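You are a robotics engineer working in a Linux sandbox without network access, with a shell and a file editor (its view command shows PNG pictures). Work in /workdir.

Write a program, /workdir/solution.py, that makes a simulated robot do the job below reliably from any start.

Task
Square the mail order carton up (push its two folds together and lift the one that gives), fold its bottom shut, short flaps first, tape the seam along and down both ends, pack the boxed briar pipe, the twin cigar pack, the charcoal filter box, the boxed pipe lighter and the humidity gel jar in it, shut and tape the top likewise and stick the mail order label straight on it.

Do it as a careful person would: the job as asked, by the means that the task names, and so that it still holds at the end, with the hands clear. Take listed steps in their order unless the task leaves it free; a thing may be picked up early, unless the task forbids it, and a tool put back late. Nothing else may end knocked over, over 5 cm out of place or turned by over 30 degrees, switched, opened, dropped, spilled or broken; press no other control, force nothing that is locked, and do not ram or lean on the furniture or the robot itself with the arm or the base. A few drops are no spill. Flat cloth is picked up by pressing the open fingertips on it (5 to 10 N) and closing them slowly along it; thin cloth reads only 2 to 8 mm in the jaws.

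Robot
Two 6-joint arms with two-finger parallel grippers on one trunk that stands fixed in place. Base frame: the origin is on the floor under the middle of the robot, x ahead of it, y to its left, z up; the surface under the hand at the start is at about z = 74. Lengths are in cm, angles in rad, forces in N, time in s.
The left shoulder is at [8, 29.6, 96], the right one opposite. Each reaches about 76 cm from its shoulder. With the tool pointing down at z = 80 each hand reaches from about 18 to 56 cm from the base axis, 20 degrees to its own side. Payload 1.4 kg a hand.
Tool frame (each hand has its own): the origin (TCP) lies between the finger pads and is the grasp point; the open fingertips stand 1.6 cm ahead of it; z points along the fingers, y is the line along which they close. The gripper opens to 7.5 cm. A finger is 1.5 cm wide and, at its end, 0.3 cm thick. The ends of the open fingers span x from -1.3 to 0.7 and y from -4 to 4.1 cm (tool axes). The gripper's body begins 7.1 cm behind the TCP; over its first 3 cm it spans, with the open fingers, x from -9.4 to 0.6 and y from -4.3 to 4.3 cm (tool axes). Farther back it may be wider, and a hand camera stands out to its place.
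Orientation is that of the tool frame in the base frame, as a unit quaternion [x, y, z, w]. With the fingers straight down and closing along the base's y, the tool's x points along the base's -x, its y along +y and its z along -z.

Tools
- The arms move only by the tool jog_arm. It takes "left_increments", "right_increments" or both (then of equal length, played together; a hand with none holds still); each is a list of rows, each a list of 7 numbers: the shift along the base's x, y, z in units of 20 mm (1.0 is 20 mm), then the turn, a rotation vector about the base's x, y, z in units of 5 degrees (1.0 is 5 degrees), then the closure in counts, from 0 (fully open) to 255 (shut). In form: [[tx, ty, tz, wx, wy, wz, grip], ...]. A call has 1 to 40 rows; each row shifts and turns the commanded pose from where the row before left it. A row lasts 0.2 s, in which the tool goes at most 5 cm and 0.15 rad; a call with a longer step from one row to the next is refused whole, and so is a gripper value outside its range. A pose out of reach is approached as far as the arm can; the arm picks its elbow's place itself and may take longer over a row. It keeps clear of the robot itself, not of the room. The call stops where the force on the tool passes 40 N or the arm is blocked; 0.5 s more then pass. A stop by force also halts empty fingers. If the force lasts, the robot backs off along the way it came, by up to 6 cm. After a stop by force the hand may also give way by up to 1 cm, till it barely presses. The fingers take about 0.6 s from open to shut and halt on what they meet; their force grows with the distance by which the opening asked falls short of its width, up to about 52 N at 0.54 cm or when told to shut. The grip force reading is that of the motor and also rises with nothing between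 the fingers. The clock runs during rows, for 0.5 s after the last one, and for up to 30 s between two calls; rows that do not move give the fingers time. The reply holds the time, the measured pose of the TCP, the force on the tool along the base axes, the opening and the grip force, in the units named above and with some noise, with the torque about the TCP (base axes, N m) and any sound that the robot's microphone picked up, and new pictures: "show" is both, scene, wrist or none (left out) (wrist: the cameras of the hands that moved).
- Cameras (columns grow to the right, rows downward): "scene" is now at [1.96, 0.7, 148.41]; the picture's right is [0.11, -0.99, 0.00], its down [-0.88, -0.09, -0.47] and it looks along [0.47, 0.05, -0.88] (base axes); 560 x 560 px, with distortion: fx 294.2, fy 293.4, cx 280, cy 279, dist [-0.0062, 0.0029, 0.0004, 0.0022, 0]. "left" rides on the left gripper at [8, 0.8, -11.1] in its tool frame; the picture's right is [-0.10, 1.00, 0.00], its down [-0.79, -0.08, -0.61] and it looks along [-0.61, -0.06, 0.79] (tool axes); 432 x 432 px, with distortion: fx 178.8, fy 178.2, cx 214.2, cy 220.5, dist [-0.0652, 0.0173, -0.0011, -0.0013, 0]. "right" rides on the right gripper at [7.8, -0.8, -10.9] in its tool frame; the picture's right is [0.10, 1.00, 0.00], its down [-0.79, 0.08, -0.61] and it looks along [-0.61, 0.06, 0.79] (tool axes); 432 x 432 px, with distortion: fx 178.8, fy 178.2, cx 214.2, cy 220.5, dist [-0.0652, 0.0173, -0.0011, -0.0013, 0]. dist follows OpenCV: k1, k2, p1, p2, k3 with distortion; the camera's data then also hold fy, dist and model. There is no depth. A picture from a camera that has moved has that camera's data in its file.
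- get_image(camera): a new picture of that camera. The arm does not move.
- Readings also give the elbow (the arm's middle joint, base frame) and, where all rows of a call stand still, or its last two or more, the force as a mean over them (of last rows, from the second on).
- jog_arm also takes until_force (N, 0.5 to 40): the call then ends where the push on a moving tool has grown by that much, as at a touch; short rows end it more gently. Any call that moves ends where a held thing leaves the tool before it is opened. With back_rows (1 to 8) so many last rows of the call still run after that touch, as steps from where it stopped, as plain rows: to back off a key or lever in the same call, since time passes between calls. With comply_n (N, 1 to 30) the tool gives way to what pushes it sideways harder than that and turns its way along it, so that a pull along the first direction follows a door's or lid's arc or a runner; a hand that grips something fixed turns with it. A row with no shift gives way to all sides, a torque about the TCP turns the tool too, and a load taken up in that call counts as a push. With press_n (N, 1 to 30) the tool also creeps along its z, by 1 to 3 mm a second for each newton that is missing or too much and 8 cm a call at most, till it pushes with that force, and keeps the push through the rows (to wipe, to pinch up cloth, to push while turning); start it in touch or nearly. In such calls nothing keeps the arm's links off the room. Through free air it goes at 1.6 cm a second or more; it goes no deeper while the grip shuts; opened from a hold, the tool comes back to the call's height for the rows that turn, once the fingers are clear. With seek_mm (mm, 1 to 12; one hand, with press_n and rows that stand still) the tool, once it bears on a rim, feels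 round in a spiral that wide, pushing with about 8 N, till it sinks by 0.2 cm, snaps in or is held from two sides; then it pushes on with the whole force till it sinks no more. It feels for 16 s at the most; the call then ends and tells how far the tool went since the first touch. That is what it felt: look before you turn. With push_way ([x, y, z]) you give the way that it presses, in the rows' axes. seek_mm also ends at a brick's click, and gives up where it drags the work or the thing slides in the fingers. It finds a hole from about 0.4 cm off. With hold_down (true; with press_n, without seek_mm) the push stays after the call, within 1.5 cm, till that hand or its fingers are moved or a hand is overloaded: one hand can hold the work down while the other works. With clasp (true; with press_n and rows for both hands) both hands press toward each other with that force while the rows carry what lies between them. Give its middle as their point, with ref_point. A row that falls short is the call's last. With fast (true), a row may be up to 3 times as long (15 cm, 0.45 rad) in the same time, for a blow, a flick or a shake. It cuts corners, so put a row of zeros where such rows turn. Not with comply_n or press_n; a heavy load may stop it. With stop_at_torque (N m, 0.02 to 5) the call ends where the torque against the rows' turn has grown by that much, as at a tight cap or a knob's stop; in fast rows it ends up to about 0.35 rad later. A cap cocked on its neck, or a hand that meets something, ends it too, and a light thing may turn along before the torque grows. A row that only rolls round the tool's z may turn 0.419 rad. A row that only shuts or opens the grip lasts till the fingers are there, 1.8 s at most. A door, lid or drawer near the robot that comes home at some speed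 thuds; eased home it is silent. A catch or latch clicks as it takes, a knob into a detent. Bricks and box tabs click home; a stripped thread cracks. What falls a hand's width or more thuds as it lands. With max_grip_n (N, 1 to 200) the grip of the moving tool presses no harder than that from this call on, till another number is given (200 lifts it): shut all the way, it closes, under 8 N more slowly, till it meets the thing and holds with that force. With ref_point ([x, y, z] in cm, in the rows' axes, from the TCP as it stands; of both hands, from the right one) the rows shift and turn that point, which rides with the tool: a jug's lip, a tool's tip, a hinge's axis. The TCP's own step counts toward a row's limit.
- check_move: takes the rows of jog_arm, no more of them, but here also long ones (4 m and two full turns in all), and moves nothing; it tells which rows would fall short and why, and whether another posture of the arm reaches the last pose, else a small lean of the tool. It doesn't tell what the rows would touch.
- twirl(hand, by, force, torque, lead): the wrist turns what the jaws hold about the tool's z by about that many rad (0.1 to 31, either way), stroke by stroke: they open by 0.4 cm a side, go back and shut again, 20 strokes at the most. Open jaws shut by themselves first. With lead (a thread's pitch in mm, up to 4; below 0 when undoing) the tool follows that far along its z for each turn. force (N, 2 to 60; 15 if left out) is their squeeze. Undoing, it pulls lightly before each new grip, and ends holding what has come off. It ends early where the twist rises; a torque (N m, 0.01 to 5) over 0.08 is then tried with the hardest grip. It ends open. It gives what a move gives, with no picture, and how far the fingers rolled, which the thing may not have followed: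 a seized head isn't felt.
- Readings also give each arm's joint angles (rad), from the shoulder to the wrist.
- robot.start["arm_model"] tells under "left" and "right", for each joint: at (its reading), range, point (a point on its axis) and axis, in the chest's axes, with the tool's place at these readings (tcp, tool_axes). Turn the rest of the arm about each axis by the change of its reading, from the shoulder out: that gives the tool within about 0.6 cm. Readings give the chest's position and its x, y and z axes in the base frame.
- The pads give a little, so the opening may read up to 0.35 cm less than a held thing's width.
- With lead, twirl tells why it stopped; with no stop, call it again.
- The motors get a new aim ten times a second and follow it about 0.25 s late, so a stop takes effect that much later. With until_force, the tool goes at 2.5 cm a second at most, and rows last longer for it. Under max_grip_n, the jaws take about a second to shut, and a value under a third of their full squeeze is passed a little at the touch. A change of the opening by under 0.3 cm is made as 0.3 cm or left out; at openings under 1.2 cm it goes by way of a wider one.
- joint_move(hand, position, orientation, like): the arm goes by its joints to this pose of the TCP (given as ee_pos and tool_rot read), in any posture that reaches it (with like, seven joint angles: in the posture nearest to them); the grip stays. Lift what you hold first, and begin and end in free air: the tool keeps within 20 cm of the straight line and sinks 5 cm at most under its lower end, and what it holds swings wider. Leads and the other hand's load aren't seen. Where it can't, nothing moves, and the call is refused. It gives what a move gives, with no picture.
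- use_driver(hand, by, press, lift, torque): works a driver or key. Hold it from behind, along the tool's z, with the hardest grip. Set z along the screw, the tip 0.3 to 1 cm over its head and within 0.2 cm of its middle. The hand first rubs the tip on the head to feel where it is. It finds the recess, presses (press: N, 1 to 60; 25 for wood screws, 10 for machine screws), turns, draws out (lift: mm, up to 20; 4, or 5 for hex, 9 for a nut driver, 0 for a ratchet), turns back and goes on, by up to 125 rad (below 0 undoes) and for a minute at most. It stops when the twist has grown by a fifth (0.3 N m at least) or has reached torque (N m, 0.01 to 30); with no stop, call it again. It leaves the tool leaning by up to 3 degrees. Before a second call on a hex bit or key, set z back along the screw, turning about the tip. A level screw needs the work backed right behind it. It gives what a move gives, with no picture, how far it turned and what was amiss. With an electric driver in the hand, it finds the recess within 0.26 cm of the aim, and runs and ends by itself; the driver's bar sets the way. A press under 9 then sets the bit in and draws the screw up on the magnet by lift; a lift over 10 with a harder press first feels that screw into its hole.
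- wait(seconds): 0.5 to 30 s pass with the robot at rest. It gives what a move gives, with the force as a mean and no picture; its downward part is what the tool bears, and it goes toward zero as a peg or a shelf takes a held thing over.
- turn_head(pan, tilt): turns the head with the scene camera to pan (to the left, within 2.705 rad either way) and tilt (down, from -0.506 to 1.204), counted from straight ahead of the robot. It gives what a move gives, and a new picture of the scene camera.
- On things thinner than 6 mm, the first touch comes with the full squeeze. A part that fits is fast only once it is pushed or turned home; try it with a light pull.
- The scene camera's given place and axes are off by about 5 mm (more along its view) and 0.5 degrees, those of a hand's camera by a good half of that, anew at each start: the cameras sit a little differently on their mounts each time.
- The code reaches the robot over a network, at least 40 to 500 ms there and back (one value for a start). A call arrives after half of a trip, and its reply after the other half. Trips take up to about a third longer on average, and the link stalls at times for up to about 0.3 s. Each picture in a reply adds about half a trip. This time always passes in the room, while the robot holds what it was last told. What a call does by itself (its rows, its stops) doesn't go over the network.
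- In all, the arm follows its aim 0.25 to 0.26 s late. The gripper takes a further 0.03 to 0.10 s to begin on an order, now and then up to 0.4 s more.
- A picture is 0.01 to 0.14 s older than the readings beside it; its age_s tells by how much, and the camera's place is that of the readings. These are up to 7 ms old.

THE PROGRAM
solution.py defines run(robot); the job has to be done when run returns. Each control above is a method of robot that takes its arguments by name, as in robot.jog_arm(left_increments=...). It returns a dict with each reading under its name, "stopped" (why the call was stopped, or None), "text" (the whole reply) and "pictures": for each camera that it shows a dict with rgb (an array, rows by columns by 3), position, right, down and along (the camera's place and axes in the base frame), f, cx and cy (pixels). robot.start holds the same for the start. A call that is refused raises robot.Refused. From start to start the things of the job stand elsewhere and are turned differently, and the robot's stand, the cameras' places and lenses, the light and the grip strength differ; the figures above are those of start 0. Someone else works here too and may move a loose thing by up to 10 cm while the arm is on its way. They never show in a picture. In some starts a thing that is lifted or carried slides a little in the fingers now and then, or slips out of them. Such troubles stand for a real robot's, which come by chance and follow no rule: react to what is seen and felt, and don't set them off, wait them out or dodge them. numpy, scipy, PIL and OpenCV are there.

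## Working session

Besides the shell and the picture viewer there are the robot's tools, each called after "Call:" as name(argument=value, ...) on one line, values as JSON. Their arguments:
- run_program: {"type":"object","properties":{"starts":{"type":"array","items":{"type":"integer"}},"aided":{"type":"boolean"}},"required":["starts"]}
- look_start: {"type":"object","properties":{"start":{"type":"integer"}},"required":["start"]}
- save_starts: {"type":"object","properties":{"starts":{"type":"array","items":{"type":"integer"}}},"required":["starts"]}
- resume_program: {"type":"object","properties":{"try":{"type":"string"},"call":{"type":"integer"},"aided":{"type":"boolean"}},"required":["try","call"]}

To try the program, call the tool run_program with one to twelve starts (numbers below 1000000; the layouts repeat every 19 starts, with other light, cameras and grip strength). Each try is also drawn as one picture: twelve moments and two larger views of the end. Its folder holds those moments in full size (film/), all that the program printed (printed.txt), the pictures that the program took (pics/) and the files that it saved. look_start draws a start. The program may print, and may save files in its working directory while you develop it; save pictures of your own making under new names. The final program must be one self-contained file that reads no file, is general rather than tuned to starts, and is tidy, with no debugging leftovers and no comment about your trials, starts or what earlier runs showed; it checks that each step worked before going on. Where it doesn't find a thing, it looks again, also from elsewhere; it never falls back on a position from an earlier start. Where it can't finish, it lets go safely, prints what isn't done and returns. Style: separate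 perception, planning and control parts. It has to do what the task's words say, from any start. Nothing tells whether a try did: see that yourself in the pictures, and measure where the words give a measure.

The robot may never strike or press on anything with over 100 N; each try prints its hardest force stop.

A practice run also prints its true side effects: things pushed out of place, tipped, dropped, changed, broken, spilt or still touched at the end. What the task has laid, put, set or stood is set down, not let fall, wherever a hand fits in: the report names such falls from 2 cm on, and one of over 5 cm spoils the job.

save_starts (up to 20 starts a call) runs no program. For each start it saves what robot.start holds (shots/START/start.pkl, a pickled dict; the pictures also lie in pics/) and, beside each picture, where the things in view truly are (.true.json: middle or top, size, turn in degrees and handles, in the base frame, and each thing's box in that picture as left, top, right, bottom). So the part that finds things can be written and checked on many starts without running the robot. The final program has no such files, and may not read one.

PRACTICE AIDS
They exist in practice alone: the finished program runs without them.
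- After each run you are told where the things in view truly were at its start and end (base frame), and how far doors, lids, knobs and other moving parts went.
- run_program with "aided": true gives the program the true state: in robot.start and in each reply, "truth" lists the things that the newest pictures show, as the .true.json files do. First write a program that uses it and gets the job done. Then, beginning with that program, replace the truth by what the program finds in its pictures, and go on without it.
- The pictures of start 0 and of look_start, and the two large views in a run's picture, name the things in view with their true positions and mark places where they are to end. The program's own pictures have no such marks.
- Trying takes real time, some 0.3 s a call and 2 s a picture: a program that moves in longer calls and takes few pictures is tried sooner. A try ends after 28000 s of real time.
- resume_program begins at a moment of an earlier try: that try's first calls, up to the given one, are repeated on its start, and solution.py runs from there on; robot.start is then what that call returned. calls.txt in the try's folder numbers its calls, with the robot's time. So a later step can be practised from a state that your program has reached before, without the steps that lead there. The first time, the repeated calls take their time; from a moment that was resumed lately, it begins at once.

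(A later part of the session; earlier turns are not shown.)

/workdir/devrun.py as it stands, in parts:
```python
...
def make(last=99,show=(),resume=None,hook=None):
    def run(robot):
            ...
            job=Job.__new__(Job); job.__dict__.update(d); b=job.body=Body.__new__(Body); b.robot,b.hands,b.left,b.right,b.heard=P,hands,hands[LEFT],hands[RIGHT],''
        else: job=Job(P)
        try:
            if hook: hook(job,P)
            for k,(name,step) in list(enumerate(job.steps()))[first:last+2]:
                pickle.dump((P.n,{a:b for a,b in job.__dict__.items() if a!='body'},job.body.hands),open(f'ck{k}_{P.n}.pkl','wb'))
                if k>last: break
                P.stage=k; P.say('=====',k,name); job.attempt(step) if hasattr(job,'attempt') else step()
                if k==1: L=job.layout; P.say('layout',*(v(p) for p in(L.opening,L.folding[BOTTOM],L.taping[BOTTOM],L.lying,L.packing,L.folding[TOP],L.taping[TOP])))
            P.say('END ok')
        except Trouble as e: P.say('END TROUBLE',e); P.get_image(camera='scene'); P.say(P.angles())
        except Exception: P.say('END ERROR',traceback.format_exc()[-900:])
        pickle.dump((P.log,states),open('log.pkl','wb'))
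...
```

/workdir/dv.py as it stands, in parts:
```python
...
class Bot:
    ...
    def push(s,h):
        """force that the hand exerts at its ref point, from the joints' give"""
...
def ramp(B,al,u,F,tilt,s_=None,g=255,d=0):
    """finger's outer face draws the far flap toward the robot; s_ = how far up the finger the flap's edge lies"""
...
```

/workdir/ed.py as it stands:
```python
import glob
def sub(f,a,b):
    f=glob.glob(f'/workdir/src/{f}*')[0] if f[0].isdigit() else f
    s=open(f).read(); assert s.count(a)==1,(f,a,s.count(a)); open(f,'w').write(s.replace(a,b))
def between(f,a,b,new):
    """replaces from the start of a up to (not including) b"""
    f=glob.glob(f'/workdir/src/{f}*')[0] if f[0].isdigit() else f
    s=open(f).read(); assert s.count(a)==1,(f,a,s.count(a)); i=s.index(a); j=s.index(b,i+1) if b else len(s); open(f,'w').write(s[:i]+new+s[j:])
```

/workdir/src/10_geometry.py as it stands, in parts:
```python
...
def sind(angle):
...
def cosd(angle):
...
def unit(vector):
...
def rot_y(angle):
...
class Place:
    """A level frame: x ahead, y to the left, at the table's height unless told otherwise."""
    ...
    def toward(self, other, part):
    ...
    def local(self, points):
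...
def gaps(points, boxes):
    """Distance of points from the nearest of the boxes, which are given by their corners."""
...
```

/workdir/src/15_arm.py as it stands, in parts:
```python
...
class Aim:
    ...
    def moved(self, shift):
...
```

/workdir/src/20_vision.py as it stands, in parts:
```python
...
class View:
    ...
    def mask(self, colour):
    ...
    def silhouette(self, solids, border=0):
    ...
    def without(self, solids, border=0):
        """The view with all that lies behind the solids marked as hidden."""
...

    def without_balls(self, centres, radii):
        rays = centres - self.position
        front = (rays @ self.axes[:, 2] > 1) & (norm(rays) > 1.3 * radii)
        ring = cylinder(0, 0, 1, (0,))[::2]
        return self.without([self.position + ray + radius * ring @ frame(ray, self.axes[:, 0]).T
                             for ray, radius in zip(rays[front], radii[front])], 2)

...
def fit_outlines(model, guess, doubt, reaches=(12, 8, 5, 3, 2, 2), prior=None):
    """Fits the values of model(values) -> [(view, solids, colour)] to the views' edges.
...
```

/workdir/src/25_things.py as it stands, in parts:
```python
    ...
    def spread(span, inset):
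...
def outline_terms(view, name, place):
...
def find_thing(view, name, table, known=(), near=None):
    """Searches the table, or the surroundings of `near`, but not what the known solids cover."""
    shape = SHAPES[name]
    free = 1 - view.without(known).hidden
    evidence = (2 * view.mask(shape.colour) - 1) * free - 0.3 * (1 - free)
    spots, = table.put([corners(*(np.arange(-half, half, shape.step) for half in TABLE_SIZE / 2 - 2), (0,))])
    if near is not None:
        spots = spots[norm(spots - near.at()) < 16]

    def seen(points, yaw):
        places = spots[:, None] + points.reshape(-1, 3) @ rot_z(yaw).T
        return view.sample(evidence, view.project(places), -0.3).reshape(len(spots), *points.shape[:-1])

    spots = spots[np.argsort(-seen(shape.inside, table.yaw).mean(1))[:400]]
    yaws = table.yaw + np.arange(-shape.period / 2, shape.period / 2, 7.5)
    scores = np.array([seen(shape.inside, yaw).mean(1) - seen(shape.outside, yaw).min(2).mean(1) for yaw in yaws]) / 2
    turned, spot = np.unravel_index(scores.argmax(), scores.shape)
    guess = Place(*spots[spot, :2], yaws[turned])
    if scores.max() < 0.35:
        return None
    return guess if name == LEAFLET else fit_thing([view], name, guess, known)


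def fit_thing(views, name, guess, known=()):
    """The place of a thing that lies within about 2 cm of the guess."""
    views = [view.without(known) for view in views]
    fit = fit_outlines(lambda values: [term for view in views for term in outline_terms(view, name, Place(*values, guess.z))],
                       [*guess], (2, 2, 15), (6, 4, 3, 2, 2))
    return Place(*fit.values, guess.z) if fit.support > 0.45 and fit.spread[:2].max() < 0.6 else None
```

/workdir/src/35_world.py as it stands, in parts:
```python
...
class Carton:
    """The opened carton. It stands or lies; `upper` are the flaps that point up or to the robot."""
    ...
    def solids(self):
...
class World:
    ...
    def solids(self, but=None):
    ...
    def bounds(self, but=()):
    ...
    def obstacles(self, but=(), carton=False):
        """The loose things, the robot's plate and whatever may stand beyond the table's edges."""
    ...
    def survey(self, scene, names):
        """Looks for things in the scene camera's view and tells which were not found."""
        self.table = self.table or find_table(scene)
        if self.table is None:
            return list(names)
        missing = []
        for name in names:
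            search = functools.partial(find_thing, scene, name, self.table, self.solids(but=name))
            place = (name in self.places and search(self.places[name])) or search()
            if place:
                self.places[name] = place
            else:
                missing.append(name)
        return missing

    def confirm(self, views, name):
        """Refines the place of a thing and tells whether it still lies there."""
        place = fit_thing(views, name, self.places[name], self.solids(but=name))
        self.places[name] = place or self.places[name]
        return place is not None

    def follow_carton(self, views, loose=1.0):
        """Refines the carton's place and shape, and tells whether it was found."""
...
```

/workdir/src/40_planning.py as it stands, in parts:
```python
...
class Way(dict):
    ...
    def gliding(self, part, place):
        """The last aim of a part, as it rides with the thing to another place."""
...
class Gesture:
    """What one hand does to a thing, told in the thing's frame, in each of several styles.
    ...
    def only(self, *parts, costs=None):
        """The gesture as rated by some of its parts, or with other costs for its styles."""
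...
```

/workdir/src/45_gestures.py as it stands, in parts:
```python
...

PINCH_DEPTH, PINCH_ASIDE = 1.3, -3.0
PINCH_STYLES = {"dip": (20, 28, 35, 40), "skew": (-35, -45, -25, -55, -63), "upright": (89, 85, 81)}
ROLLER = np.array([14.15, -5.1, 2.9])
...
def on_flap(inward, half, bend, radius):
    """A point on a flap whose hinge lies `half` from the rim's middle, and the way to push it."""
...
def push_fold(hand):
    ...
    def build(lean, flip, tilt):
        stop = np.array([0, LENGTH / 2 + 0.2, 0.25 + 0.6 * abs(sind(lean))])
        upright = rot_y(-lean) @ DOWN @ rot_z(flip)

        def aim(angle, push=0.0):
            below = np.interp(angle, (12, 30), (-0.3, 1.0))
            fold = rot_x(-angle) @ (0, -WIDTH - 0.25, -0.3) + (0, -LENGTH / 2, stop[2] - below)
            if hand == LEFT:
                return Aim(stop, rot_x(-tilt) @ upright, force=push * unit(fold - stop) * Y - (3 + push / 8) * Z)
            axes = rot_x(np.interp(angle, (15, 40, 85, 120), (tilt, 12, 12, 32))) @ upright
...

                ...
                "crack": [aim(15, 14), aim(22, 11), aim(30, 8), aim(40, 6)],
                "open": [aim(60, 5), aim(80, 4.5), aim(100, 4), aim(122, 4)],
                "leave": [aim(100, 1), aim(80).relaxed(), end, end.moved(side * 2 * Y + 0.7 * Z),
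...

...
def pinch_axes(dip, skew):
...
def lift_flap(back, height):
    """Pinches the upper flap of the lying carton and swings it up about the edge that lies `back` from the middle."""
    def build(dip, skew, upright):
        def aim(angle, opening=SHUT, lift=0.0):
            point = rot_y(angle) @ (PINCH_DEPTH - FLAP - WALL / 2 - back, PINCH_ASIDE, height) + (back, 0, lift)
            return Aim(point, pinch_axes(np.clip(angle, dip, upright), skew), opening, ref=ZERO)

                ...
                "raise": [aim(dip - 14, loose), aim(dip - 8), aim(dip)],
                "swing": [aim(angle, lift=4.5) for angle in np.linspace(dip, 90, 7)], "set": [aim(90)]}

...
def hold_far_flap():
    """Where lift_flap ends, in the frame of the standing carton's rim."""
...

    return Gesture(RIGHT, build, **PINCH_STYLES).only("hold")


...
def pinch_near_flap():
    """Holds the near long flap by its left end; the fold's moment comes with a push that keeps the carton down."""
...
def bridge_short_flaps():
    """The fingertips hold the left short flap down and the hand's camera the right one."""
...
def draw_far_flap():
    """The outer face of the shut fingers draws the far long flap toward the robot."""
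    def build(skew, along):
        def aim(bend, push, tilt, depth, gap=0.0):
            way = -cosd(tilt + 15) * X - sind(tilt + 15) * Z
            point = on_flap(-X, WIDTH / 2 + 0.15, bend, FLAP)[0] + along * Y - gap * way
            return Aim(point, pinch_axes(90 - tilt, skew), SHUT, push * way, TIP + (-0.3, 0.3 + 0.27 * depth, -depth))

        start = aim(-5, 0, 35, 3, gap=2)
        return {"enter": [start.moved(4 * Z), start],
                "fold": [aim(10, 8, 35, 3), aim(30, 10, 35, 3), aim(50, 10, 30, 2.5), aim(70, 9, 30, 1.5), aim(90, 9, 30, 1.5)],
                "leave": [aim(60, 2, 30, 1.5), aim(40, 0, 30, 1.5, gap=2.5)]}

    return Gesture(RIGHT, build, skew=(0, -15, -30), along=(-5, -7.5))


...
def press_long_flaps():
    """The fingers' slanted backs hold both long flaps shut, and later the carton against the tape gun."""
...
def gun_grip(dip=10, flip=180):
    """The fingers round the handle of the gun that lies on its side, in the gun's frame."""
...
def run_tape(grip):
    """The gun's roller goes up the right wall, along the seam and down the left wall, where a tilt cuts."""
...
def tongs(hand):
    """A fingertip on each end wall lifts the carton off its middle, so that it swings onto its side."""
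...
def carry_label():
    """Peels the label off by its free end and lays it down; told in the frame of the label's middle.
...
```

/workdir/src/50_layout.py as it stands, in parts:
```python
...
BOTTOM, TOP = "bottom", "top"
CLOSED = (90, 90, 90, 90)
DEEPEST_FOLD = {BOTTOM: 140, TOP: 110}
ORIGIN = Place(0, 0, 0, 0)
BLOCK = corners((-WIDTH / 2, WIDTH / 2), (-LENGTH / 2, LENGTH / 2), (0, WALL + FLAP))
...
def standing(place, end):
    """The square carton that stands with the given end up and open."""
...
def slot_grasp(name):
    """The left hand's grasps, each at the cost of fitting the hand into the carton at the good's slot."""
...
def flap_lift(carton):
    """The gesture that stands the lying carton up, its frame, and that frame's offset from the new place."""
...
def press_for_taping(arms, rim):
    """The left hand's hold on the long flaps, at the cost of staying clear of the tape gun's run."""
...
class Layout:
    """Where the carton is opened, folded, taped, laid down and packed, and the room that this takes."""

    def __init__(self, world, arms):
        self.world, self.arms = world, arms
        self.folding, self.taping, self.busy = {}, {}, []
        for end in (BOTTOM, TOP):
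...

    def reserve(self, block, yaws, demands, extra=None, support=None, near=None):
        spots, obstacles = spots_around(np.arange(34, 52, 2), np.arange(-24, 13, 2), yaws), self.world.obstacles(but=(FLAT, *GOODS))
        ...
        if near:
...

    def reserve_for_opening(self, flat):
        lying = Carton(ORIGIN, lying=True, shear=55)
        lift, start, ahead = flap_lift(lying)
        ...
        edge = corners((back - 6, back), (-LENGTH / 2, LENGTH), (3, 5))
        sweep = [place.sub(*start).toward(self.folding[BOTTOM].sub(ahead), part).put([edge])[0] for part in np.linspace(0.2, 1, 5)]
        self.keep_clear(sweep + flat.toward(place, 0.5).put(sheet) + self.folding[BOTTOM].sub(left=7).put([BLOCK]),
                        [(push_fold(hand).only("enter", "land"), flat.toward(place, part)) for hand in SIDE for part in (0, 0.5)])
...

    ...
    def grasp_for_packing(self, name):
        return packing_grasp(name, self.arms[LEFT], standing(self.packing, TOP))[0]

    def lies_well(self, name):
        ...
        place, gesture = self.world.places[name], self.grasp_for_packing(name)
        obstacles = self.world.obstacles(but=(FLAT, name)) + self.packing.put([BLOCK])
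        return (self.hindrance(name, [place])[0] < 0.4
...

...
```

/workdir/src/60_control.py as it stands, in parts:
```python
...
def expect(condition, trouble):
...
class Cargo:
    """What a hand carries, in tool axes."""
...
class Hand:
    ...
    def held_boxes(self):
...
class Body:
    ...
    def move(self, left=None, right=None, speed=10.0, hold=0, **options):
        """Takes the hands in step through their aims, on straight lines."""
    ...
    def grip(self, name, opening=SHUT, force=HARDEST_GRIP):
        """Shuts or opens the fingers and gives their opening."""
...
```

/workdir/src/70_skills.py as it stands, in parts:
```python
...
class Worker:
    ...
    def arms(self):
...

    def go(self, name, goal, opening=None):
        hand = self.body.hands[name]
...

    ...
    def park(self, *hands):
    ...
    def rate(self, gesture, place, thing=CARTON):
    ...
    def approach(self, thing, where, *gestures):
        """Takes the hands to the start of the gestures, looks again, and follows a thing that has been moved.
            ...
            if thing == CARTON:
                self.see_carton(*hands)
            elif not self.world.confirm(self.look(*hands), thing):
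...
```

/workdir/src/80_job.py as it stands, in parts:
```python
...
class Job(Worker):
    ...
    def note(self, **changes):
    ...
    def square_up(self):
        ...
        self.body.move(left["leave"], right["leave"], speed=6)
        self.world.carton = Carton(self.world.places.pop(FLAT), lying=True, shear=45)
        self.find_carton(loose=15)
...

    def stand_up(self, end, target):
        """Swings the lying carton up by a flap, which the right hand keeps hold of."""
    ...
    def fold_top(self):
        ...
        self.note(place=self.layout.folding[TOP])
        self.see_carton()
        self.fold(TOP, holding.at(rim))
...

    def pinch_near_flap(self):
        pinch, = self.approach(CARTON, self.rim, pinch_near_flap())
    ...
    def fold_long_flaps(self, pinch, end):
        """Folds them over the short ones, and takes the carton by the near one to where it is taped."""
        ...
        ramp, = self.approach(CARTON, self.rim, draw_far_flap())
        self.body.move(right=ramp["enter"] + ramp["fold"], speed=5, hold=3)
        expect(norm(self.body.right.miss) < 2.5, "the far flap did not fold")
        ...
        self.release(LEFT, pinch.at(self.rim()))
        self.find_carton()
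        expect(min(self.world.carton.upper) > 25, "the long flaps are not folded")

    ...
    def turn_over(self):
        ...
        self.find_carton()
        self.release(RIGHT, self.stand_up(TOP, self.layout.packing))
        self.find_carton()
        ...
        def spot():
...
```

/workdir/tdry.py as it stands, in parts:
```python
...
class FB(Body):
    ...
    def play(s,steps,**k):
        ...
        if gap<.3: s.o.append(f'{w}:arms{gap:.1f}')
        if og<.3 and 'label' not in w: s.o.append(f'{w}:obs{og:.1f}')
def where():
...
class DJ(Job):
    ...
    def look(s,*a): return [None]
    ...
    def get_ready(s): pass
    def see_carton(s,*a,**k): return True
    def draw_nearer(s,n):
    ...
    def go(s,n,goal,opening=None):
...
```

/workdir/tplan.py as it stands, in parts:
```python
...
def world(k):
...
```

View /workdir/v/a.png

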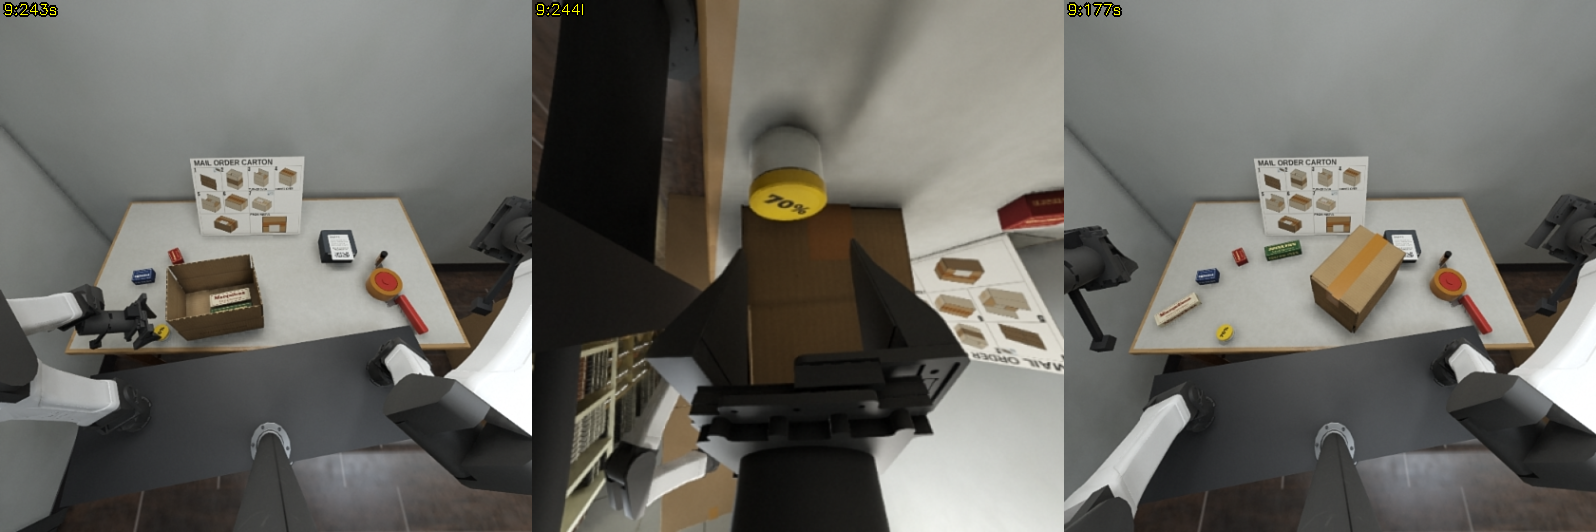

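```bash
cd /workdir && cat > /tmp/e.py <<'E'
from ed import *
# perception
between('25','def fit_thing(',None,'''def fit_thing(views, name, guess, others):
    """The place of a thing that lies within about 2 cm of the guess, among other boxes."""
    shape = SHAPES[name]
    views = [view.without_clutter(others, guess.put(shape.bounds), shape.colour) for view in views]
    fit = fit_outlines(lambda values: [term for view in views for term in outline_terms(view, name, Place(*values, guess.z))],
                       [*guess], (2, 2, 15), (6, 4, 3, 2, 2))
    return Place(*fit.values, guess.z) if fit.support > 0.45 and fit.spread[:2].max() < 0.6 else None


''')
sub('25','''    guess = Place(*spots[spot, :2], yaws[turned])
    if scores.max() < 0.35:
        return None
    return guess if name == LEAFLET else fit_thing([view], name, guess, known)
''','''    return Place(*spots[spot, :2], yaws[turned]) if scores.max() > 0.35 else None
''')
sub('25','"""Searches the table, or','"""The rough place of a thing. Searches the table, or')
sub('20','''    def without_balls(self''','''    def without_clutter(self, boxes, thing, colour):
        """Hides the boxes that stand before a thing, and of those behind it what has its colour."""
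        rays = np.linspace(self.position, np.vstack(thing), 70)[:-2]
        other = self.without([box for box in boxes if gaps(rays, [box]).min() < 1])
        alike = self.silhouette(boxes) * self.mask(colour) * (1 - self.silhouette(thing, 2))
        other.hidden = np.maximum(other.hidden, cv2.dilate(alike, np.ones((5, 5))))
        return other

    def without_balls(self''')
sub('35','''            if place:
                self.places[name] = place''','''            if place and name != LEAFLET:
                place = fit_thing([scene], name, place, self.bounds((name,)) + self.boards)
            if place:
                self.places[name] = place''')
sub('35','self.places[name], self.solids(but=name))','self.places[name], self.bounds((name,)) + self.boards)')
between('70','    def see_carton(','    def go(self','''    def see_carton(self, loose=1.0):
        """Looks with the scene camera and, failing that, with the hands' cameras too."""
        held = [box for hand in self.body.hands.values() for box in hand.held_boxes()]
        return any(self.world.follow_carton([view.without(held, 4) for view in self.look(*hands)], loose) for hands in ((), SIDE))

    def find_carton(self, loose=1.0):
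        self.park(*SIDE)
        expect(self.see_carton(loose), "the carton is not as it was left")

''')
sub('70','self.see_carton(*hands)','self.see_carton()')
# gestures
sub('45',', "upright": (89, 85, 81)}','}')
sub('45','PINCH_DEPTH, PINCH_ASIDE = 1.3, -3.0','PINCH_DEPTH, PINCH_ASIDE, PINCH_UPRIGHT = 1.3, -3.0, 92')
sub('45','''    def build(dip, skew, upright):
        def aim(angle, opening=SHUT, lift=0.0):''','''    def build(dip, skew):
        def aim(angle, opening=SHUT, lift=0.0):''')
sub('45','pinch_axes(np.clip(angle, dip, upright), skew)','pinch_axes(np.interp(angle, (dip, 90), (dip, PINCH_UPRIGHT)), skew)')
sub('45','''"swing": [aim(angle, lift=4.5) for angle in np.linspace(dip, 90, 7)], "set": [aim(90)]}''','''"swing": [aim(angle, lift=4.5).moved(-3 * (angle > 85) * X) for angle in np.linspace(dip, 90, 7)],
                "set": [aim(90, lift=1.7).moved(-3 * X), aim(90)]}''')
between('45','    def build(dip, skew, upright):\n        point = np.array([WIDTH / 2','\n    return Gesture(RIGHT, build, **PINCH_STYLES).only("hold")','''    def build(dip, skew):
        hold = Aim(np.array([WIDTH / 2 + 0.2, PINCH_ASIDE, FLAP - PINCH_DEPTH]), pinch_axes(PINCH_UPRIGHT, skew), ref=ZERO)
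        rest = hold.but(axes=pinch_axes(83, skew)).moved(-0.8 * X)
        above = rest.but(opening=4.0).moved((0, -2, 5))
        return {"enter": [above, hold.but(opening=4.0)], "hold": [hold], "rest": [rest], "leave": [above]}
''')
between('45','        def aim(bend, push, tilt, depth, gap=0.0):','\n    return Gesture(RIGHT, build, skew=(0, -15, -30), along','''        def aim(bend, push, tilt, depth, gap=0.0):
            way = rot_y(-max(tilt + 15, bend)) @ -X
            point = on_flap(-X, WIDTH / 2 + 0.15, bend, FLAP)[0] + along * Y - gap * way
            return Aim(point, pinch_axes(90 - tilt, skew), SHUT, push * way, TIP + (-0.3, 0.3 + 0.27 * depth, -depth))

        start = aim(-5, 0, 35, 3, gap=2)
        return {"enter": [start.moved(4 * Z), start],
                "fold": [aim(10, 8, 35, 3), aim(30, 10, 35, 3), aim(50, 10, 30, 2.5), aim(70, 10, 30, 2), aim(86, 10, 30, 2)],
                "leave": [aim(60, 2, 30, 2), aim(40, 0, 30, 1.5, gap=2.5)]}
''')
# layout
between('50','        self.folding, self.taping, self.busy = ','    def reserve(self','''        self.setting, self.folding, self.taping, self.busy = {}, {}, {}, []
        for end in (BOTTOM, TOP):
            rim = (0, 0, 0, standing(ORIGIN, end).height)
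            gestures = [hold_far_flap().only("rest"), pinch_near_flap(), fold_short_flap(RIGHT, DEEPEST_FOLD[end]),
                        bridge_short_flaps(), draw_far_flap()]
            self.folding[end] = self.reserve(BLOCK, range(0, 31, 5), [(gesture, rim) for gesture in gestures])
            demands = [(hold_far_flap(), rim), (fold_short_flap(LEFT, DEEPEST_FOLD[end]), rim)]
            demands += [(slot_grasp(name).only("set"), slot) for name, slot in SLOTS.items() if end == TOP]
            self.setting[end] = self.reserve(BLOCK, range(-30, 31, 5), demands, near=self.folding[end])
            demands = [(gesture, rim) for gesture in (pinch_near_flap().only("rest", "leave"), press_long_flaps(), run_tape(gun_grip()))]
            demands += {BOTTOM: [(tongs(hand).only("enter"), ()) for hand in SIDE],
                        TOP: [(carry_label().only("lay", "rub"), np.add(rim, LABEL_SPOT))]}[end]
            self.taping[end] = self.reserve(BLOCK, range(35, 66, 5), demands,
                                            lambda spot: press_for_taping(arms, spot.sub(*rim)).costs.min())
        lift = flap_lift(Carton(ORIGIN, lying=True, lower=CLOSED))[0]
        demands = [(tongs(hand).only("lower"), ()) for hand in SIDE] + [(lift, ())]
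        self.lying = self.reserve(LYING_BLOCK, range(-10, 41, 10), demands, near=self.taping[BOTTOM].toward(self.setting[TOP], 0.5))
        self.opening = self.reserve_for_opening(world.places[FLAT])

''')
sub('50','toward(self.folding[BOTTOM].sub(ahead), part)','toward(self.setting[BOTTOM].sub(ahead), part)')
sub('50','self.folding[BOTTOM].sub(left=7)','self.setting[BOTTOM].sub(left=5)')
sub('50','lying=True, shear=55)','lying=True, shear=OPENED_SHEAR)')
sub('50','CLOSED = (90, 90, 90, 90)\n','CLOSED = (90, 90, 90, 90)\nOPENED_SHEAR = 70\n')
sub('50','standing(self.packing, TOP)','standing(self.setting[TOP], TOP)')
sub('50','self.packing.put([BLOCK])','self.setting[TOP].put([BLOCK])')
sub('50','opened, folded, taped, laid down and packed, and','opened, set up, folded, taped and laid down, and')
sub('45','aim(100, 4), aim(122, 4)]','aim(100, 4), aim(119, 4)]')
# job
sub('80','lying=True, shear=45)','lying=True, shear=OPENED_SHEAR)')
between('80','    def stand_up(self','    def pinch_near_flap(self','''    def stand_up(self, end):
        """Swings the lying carton up by a flap, which the right hand keeps hold of."""
        carton, target, hand = self.world.carton, self.layout.setting[end], self.body.right
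        lift, _, ahead = flap_lift(carton)
        costs = hold_far_flap().rate(hand.arm, standing(target, end).rim, self.world.obstacles())
        start, = self.approach(CARTON, lambda: flap_lift(self.world.carton)[1], lift.only(costs=costs))
        self.body.move(right=start["enter"], speed=6)
        self.body.move(right=start["hook"], speed=4, hold=3)
        self.body.move(right=start["raise"], speed=6, hold=3)
        expect(0.1 < hand.width < 1, "the flap is not in the fingers")
        parts = np.linspace(0, 1, len(start["swing"]))
        ways = [start.at(start.place.toward(target.sub(ahead), part)) for part in parts]
        middle = target.sub(WIDTH / 2 * (1 - sind(carton.shear)), WIDTH / 2 * cosd(carton.shear))
        hand.cargo = Cargo.of([], ways[-1]["set"][-1], CARTON_WEIGHT, middle.at(up=carton.height - WALL / 2))
        self.body.move(right=[way["swing"][k] for k, way in enumerate(ways)], speed=8)
        hand.cargo = Cargo()
        self.body.move(right=ways[-1]["set"], speed=5)
        for _ in range(3):
            leaning = target.local(target.at() + hand.miss)[0]
            if leaning > 0.55:
                self.body.move(right=hand.aim.moved(target.at(2.5 * leaning) - target.at()), speed=5)
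                middle = middle.sub(2.5 * leaning)
        self.note(place=middle, lying=False)
        expect(self.see_carton(loose=8 if end == BOTTOM else 1), "the carton does not stand")
        return hold_far_flap().way(start.style, self.rim())

    def release(self, hand, way):
        self.body.grip(hand, way["leave"][0].opening)
        self.body.move(**{hand: way["leave"]}, speed=7)

    def glide(self, hand, way, place):
        """Draws the carton to another place by the flap that a hand holds."""
        rim = replace(place, z=way.place.z)
        aims = way.gliding("rest", rim)
        self.body.move(**{hand: [aim.but(force=2.5 * Z) for aim in aims] + aims[-1:]}, speed=6)
        self.note(place=place)
        return way.at(rim)

    def fold_bottom(self):
        self.fold(BOTTOM, self.stand_up(BOTTOM))

    def fold_top(self):
        costs = hold_far_flap().only("rest").rate(self.arms[RIGHT], standing(self.layout.folding[TOP], TOP).rim, self.world.obstacles())
        holding, = self.approach(CARTON, self.rim, hold_far_flap().only("enter", costs=costs))
        self.body.move(right=holding["enter"], speed=6)
        expect(0.1 < self.body.grip(RIGHT) < 1, "the far flap is not in the fingers")
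        self.fold(TOP, holding)

    def fold(self, end, holding):
        """Folds one end shut, beginning with the far flap in the right hand."""
        bend = 0.53 * DEEPEST_FOLD[end]
        self.fold_short_flap(fold_short_flap(LEFT, DEEPEST_FOLD[end], min(self.world.carton.shear, 90)))
        self.note(shear=88, upper=(0, 0, 0, bend))
        holding = self.glide(RIGHT, holding, self.layout.folding[end])
        expect(self.see_carton(), "the carton is not square")
        pinch = self.pinch_near_flap()
        self.release(RIGHT, holding)
        self.fold_short_flap(fold_short_flap(RIGHT, DEEPEST_FOLD[end]))
        self.note(upper=(0, bend, 0, bend))
        self.fold_long_flaps(pinch, end)

    def push_against_hold(self, hand, aims, **options):
        """Moves a hand, while the other one, which holds the carton, takes up its push."""
        holder = self.other(hand)
        self.body.move(**{hand: aims, holder.name: [holder.aim.but(force=holder.aim.force * Z - aim.force * (0.8, 0.8, 0))
                                                    for aim in aims]}, **options)

    def fold_short_flap(self, gesture):
        """Goes on as the flap gives, and pushes harder where it rubs."""
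        hand, holder = self.body.hands[gesture.hand], self.other(gesture.hand)
        way, = self.approach(CARTON, self.rim, gesture)
        self.body.move(**{hand.name: way["enter"]}, speed=7)
        for aim in way["fold"]:
            for gain in (1, 1.7, 2.4):
                self.push_against_hold(hand.name, [aim.but(force=gain * aim.force)], speed=5)
                lag = (holder.miss * (1, 1, 0) - hand.miss) @ unit(aim.force)
                if lag < 1.2:
                    break
            expect(lag < 3, f"the {hand.name} flap did not fold")
        self.push_against_hold(hand.name, way["leave"])

''')
between('80','        self.body.move(right=ramp["enter"] + ramp["fold"]','        self.find_carton()\n        expect(min(','''        self.push_against_hold(RIGHT, ramp["enter"] + ramp["fold"], speed=5, hold=3)
        self.push_against_hold(RIGHT, ramp["leave"], speed=8)
        self.note(upper=(72, 86, 44, 86))
        self.park(RIGHT)
        self.body.move(pinch["rest"], speed=5)
        self.note(upper=(40, 86, 44, 86))
        self.release(LEFT, self.glide(LEFT, pinch, self.layout.taping[end]))
''')
sub('80','self.stand_up(TOP, self.layout.packing)','self.stand_up(TOP)')
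for f in('devrun.py','tdry.py'): sub(f,'L.opening,L.folding[BOTTOM],L.taping[BOTTOM],L.lying,L.packing,','L.opening,L.setting[BOTTOM],L.folding[BOTTOM],L.taping[BOTTOM],L.lying,L.setting[TOP],')
sub('tdry.py',"'label' not in w","'stick' not in w")
E
export PYTHONPATH=/workdir OMP_NUM_THREADS=1; python3 /tmp/e.py && timeout 570 python3 tdry.py 'range(19)' | sort -n
```

```text
Traceback (most recent call last):
  File "/workdir/tdry.py", line 2, in <module>
    import lib,sys,time,traceback
  File "/workdir/lib.py", line 3, in <module>
    for _f in sorted(glob.glob('/workdir/src/*.py')): exec(compile(open(_f).read(),_f,'exec'))
                                                      ~~~~^^^^^^^^^^^^^^^^^^^^^^^^^^^^^^^^^^^^
  File "/workdir/src/10_geometry.py", line 12, in <module>
    import cv2
ModuleNotFoundError: No module named 'cv2'
```

```bash
cd /workdir && export OMP_NUM_THREADS=1; timeout 570 python3 tdry.py 'range(19)' | sort -n
```

```text
0 34s (40,0,-15) (34,-12,0) (34,-12,15) (36,-14,40) (40,-4,30) (34,-2,25) (42,-12,15) (44,-14,45) fL pL tR
1 33s (40,-8,-20) (34,-16,-5) (36,-16,10) (34,-18,40) (46,-12,20) (36,-8,10) (40,-16,10) (44,-14,45) gL fL cL pL pack229l=2.5 stick_lab241r=1.3
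2 27s (48,-8,-5) (44,-4,5) (44,-14,5) (48,-4,50) (50,-8,10) (42,10,5) (46,-14,10) (50,-10,60) gL fL pL stand_up79r=1.5 tR tape190l=1.9 pack229l=1.4 tR
3 33s (38,2,-5) (38,-12,0) (36,-14,10) (42,-10,50) (44,-4,30) (36,0,20) (42,-12,15) (50,-6,60) fL square_up53r=2.7 tR stick_lab241r=3.3 tR
4 31s (40,-4,-20) (34,-10,5) (34,-10,15) (34,-16,40) (40,-4,30) (36,0,15) (42,-12,15) (44,-6,45) cL fL stick_lab241r=1.4
5 33s (46,-6,-5) (42,-6,5) (42,-16,5) (46,-8,50) (50,-4,10) (40,2,5) (44,-12,15) (50,-8,60) gL fL cL pL stand_up79r=1.5 tR stick_lab241r=1.3 tR
6 35s (48,-2,-5) (40,-10,0) (40,-16,5) (46,-6,50) (48,-4,20) (40,0,-5) (42,-12,15) (48,-8,55) fL rake rake pL draw_near43r=4.4 rake cR make_room34r=1.4 cL square_up53r=3.4 square_up53:obs-0.2 square_up55:obs-1.3 square_up57:obs-0.6 tR pack229l=1.2 tR
7 34s (44,-4,-10) (38,-12,0) (38,-14,10) (42,-8,50) (44,-6,20) (36,-4,5) (42,-12,15) (48,-8,55) fL pL lL tR tR
8 35s (42,0,-10) (38,-12,0) (40,-16,5) (44,-8,50) (48,-4,20) (38,0,-5) (42,-12,15) (48,-8,55) gL rake pL fR fL tR tR
9 36s (38,8,-10) (34,-14,0) (34,-14,10) (36,-14,40) (40,-4,30) (34,2,15) (42,-12,15) (46,-12,50) fL pL tR stick_lab241r=1.3
10 38s (42,-2,-15) (44,-6,0) (42,-20,0) (48,-10,50) (50,-4,-10) (46,2,0) (44,-20,10) (48,-10,55) fL rake cR cL lR lL pR pR pR pR pR stand_up79r=1.6 fold_shor144l=2.6 tR tape190l=1.9 turn_over215r=2.8 pack229l=2.4 pack229l=2.6 pack229l=3.1 stick_lab241r=1.2 tR
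11 34s (34,8,15) (36,-12,0) (36,-12,15) (36,-14,40) (40,-4,30) (34,2,15) (42,-12,15) (48,-8,55) gL tR tR
12 35s (38,-4,-10) (36,-12,0) (36,-12,15) (34,-16,40) (44,-10,20) (34,-6,15) (42,-12,15) (42,-8,40) fL cL lL tape203:arms-0.1 tape203:arms-0.0 stick_lab241r=1.7
13 33s (42,4,-10) (34,-12,0) (34,-12,15) (36,-14,40) (40,-4,30) (34,0,15) (42,-12,15) (46,-8,50) cL pL stick_lab241r=1.2
14 30s (46,2,-10) (40,-10,0) (40,-22,0) (46,-8,50) (46,0,0) (42,2,-5) (44,-12,15) (50,-8,60) lL tR pack229l=1.6 pack229l=1.5 tR
15 34s (42,-8,-15) (44,-6,5) (42,-20,0) (48,-10,50) (50,-2,0) (46,6,0) (44,-22,10) (50,-8,60) fL cR cL lL rake rake pR pR pR square_up53l=1.2 stand_up79r=4.9 tR tape190l=1.9 turn_over215r=2.8 pack229l=2.0 pack229l=1.7 pack229l=1.8 fold_top117r=1.9
16 35s (38,-12,-20) (36,-14,0) (38,-14,10) (42,-10,50) (48,-14,10) (34,-12,-20) (40,-16,10) (46,-14,50) gL cL pL make_room34l=4.1 fL pack229l=2.5 pack229l=3.2
17 40s (40,-10,-20) (36,-10,0) (36,-10,15) (36,-12,40) (36,-8,-10) (34,-2,-15) (34,-24,0) (50,-4,55) lL fL cL pR pR pR pR pR square_up57:obs-0.3 pack229l=1.4 pack229l=2.8 stick_lab241r=32.2
18 35s (40,-8,-20) (36,-14,0) (36,-14,10) (42,-10,50) (44,-10,20) (36,-8,15) (42,-12,15) (48,-10,55) gL pL fL tR pack229l=2.5 tR
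```

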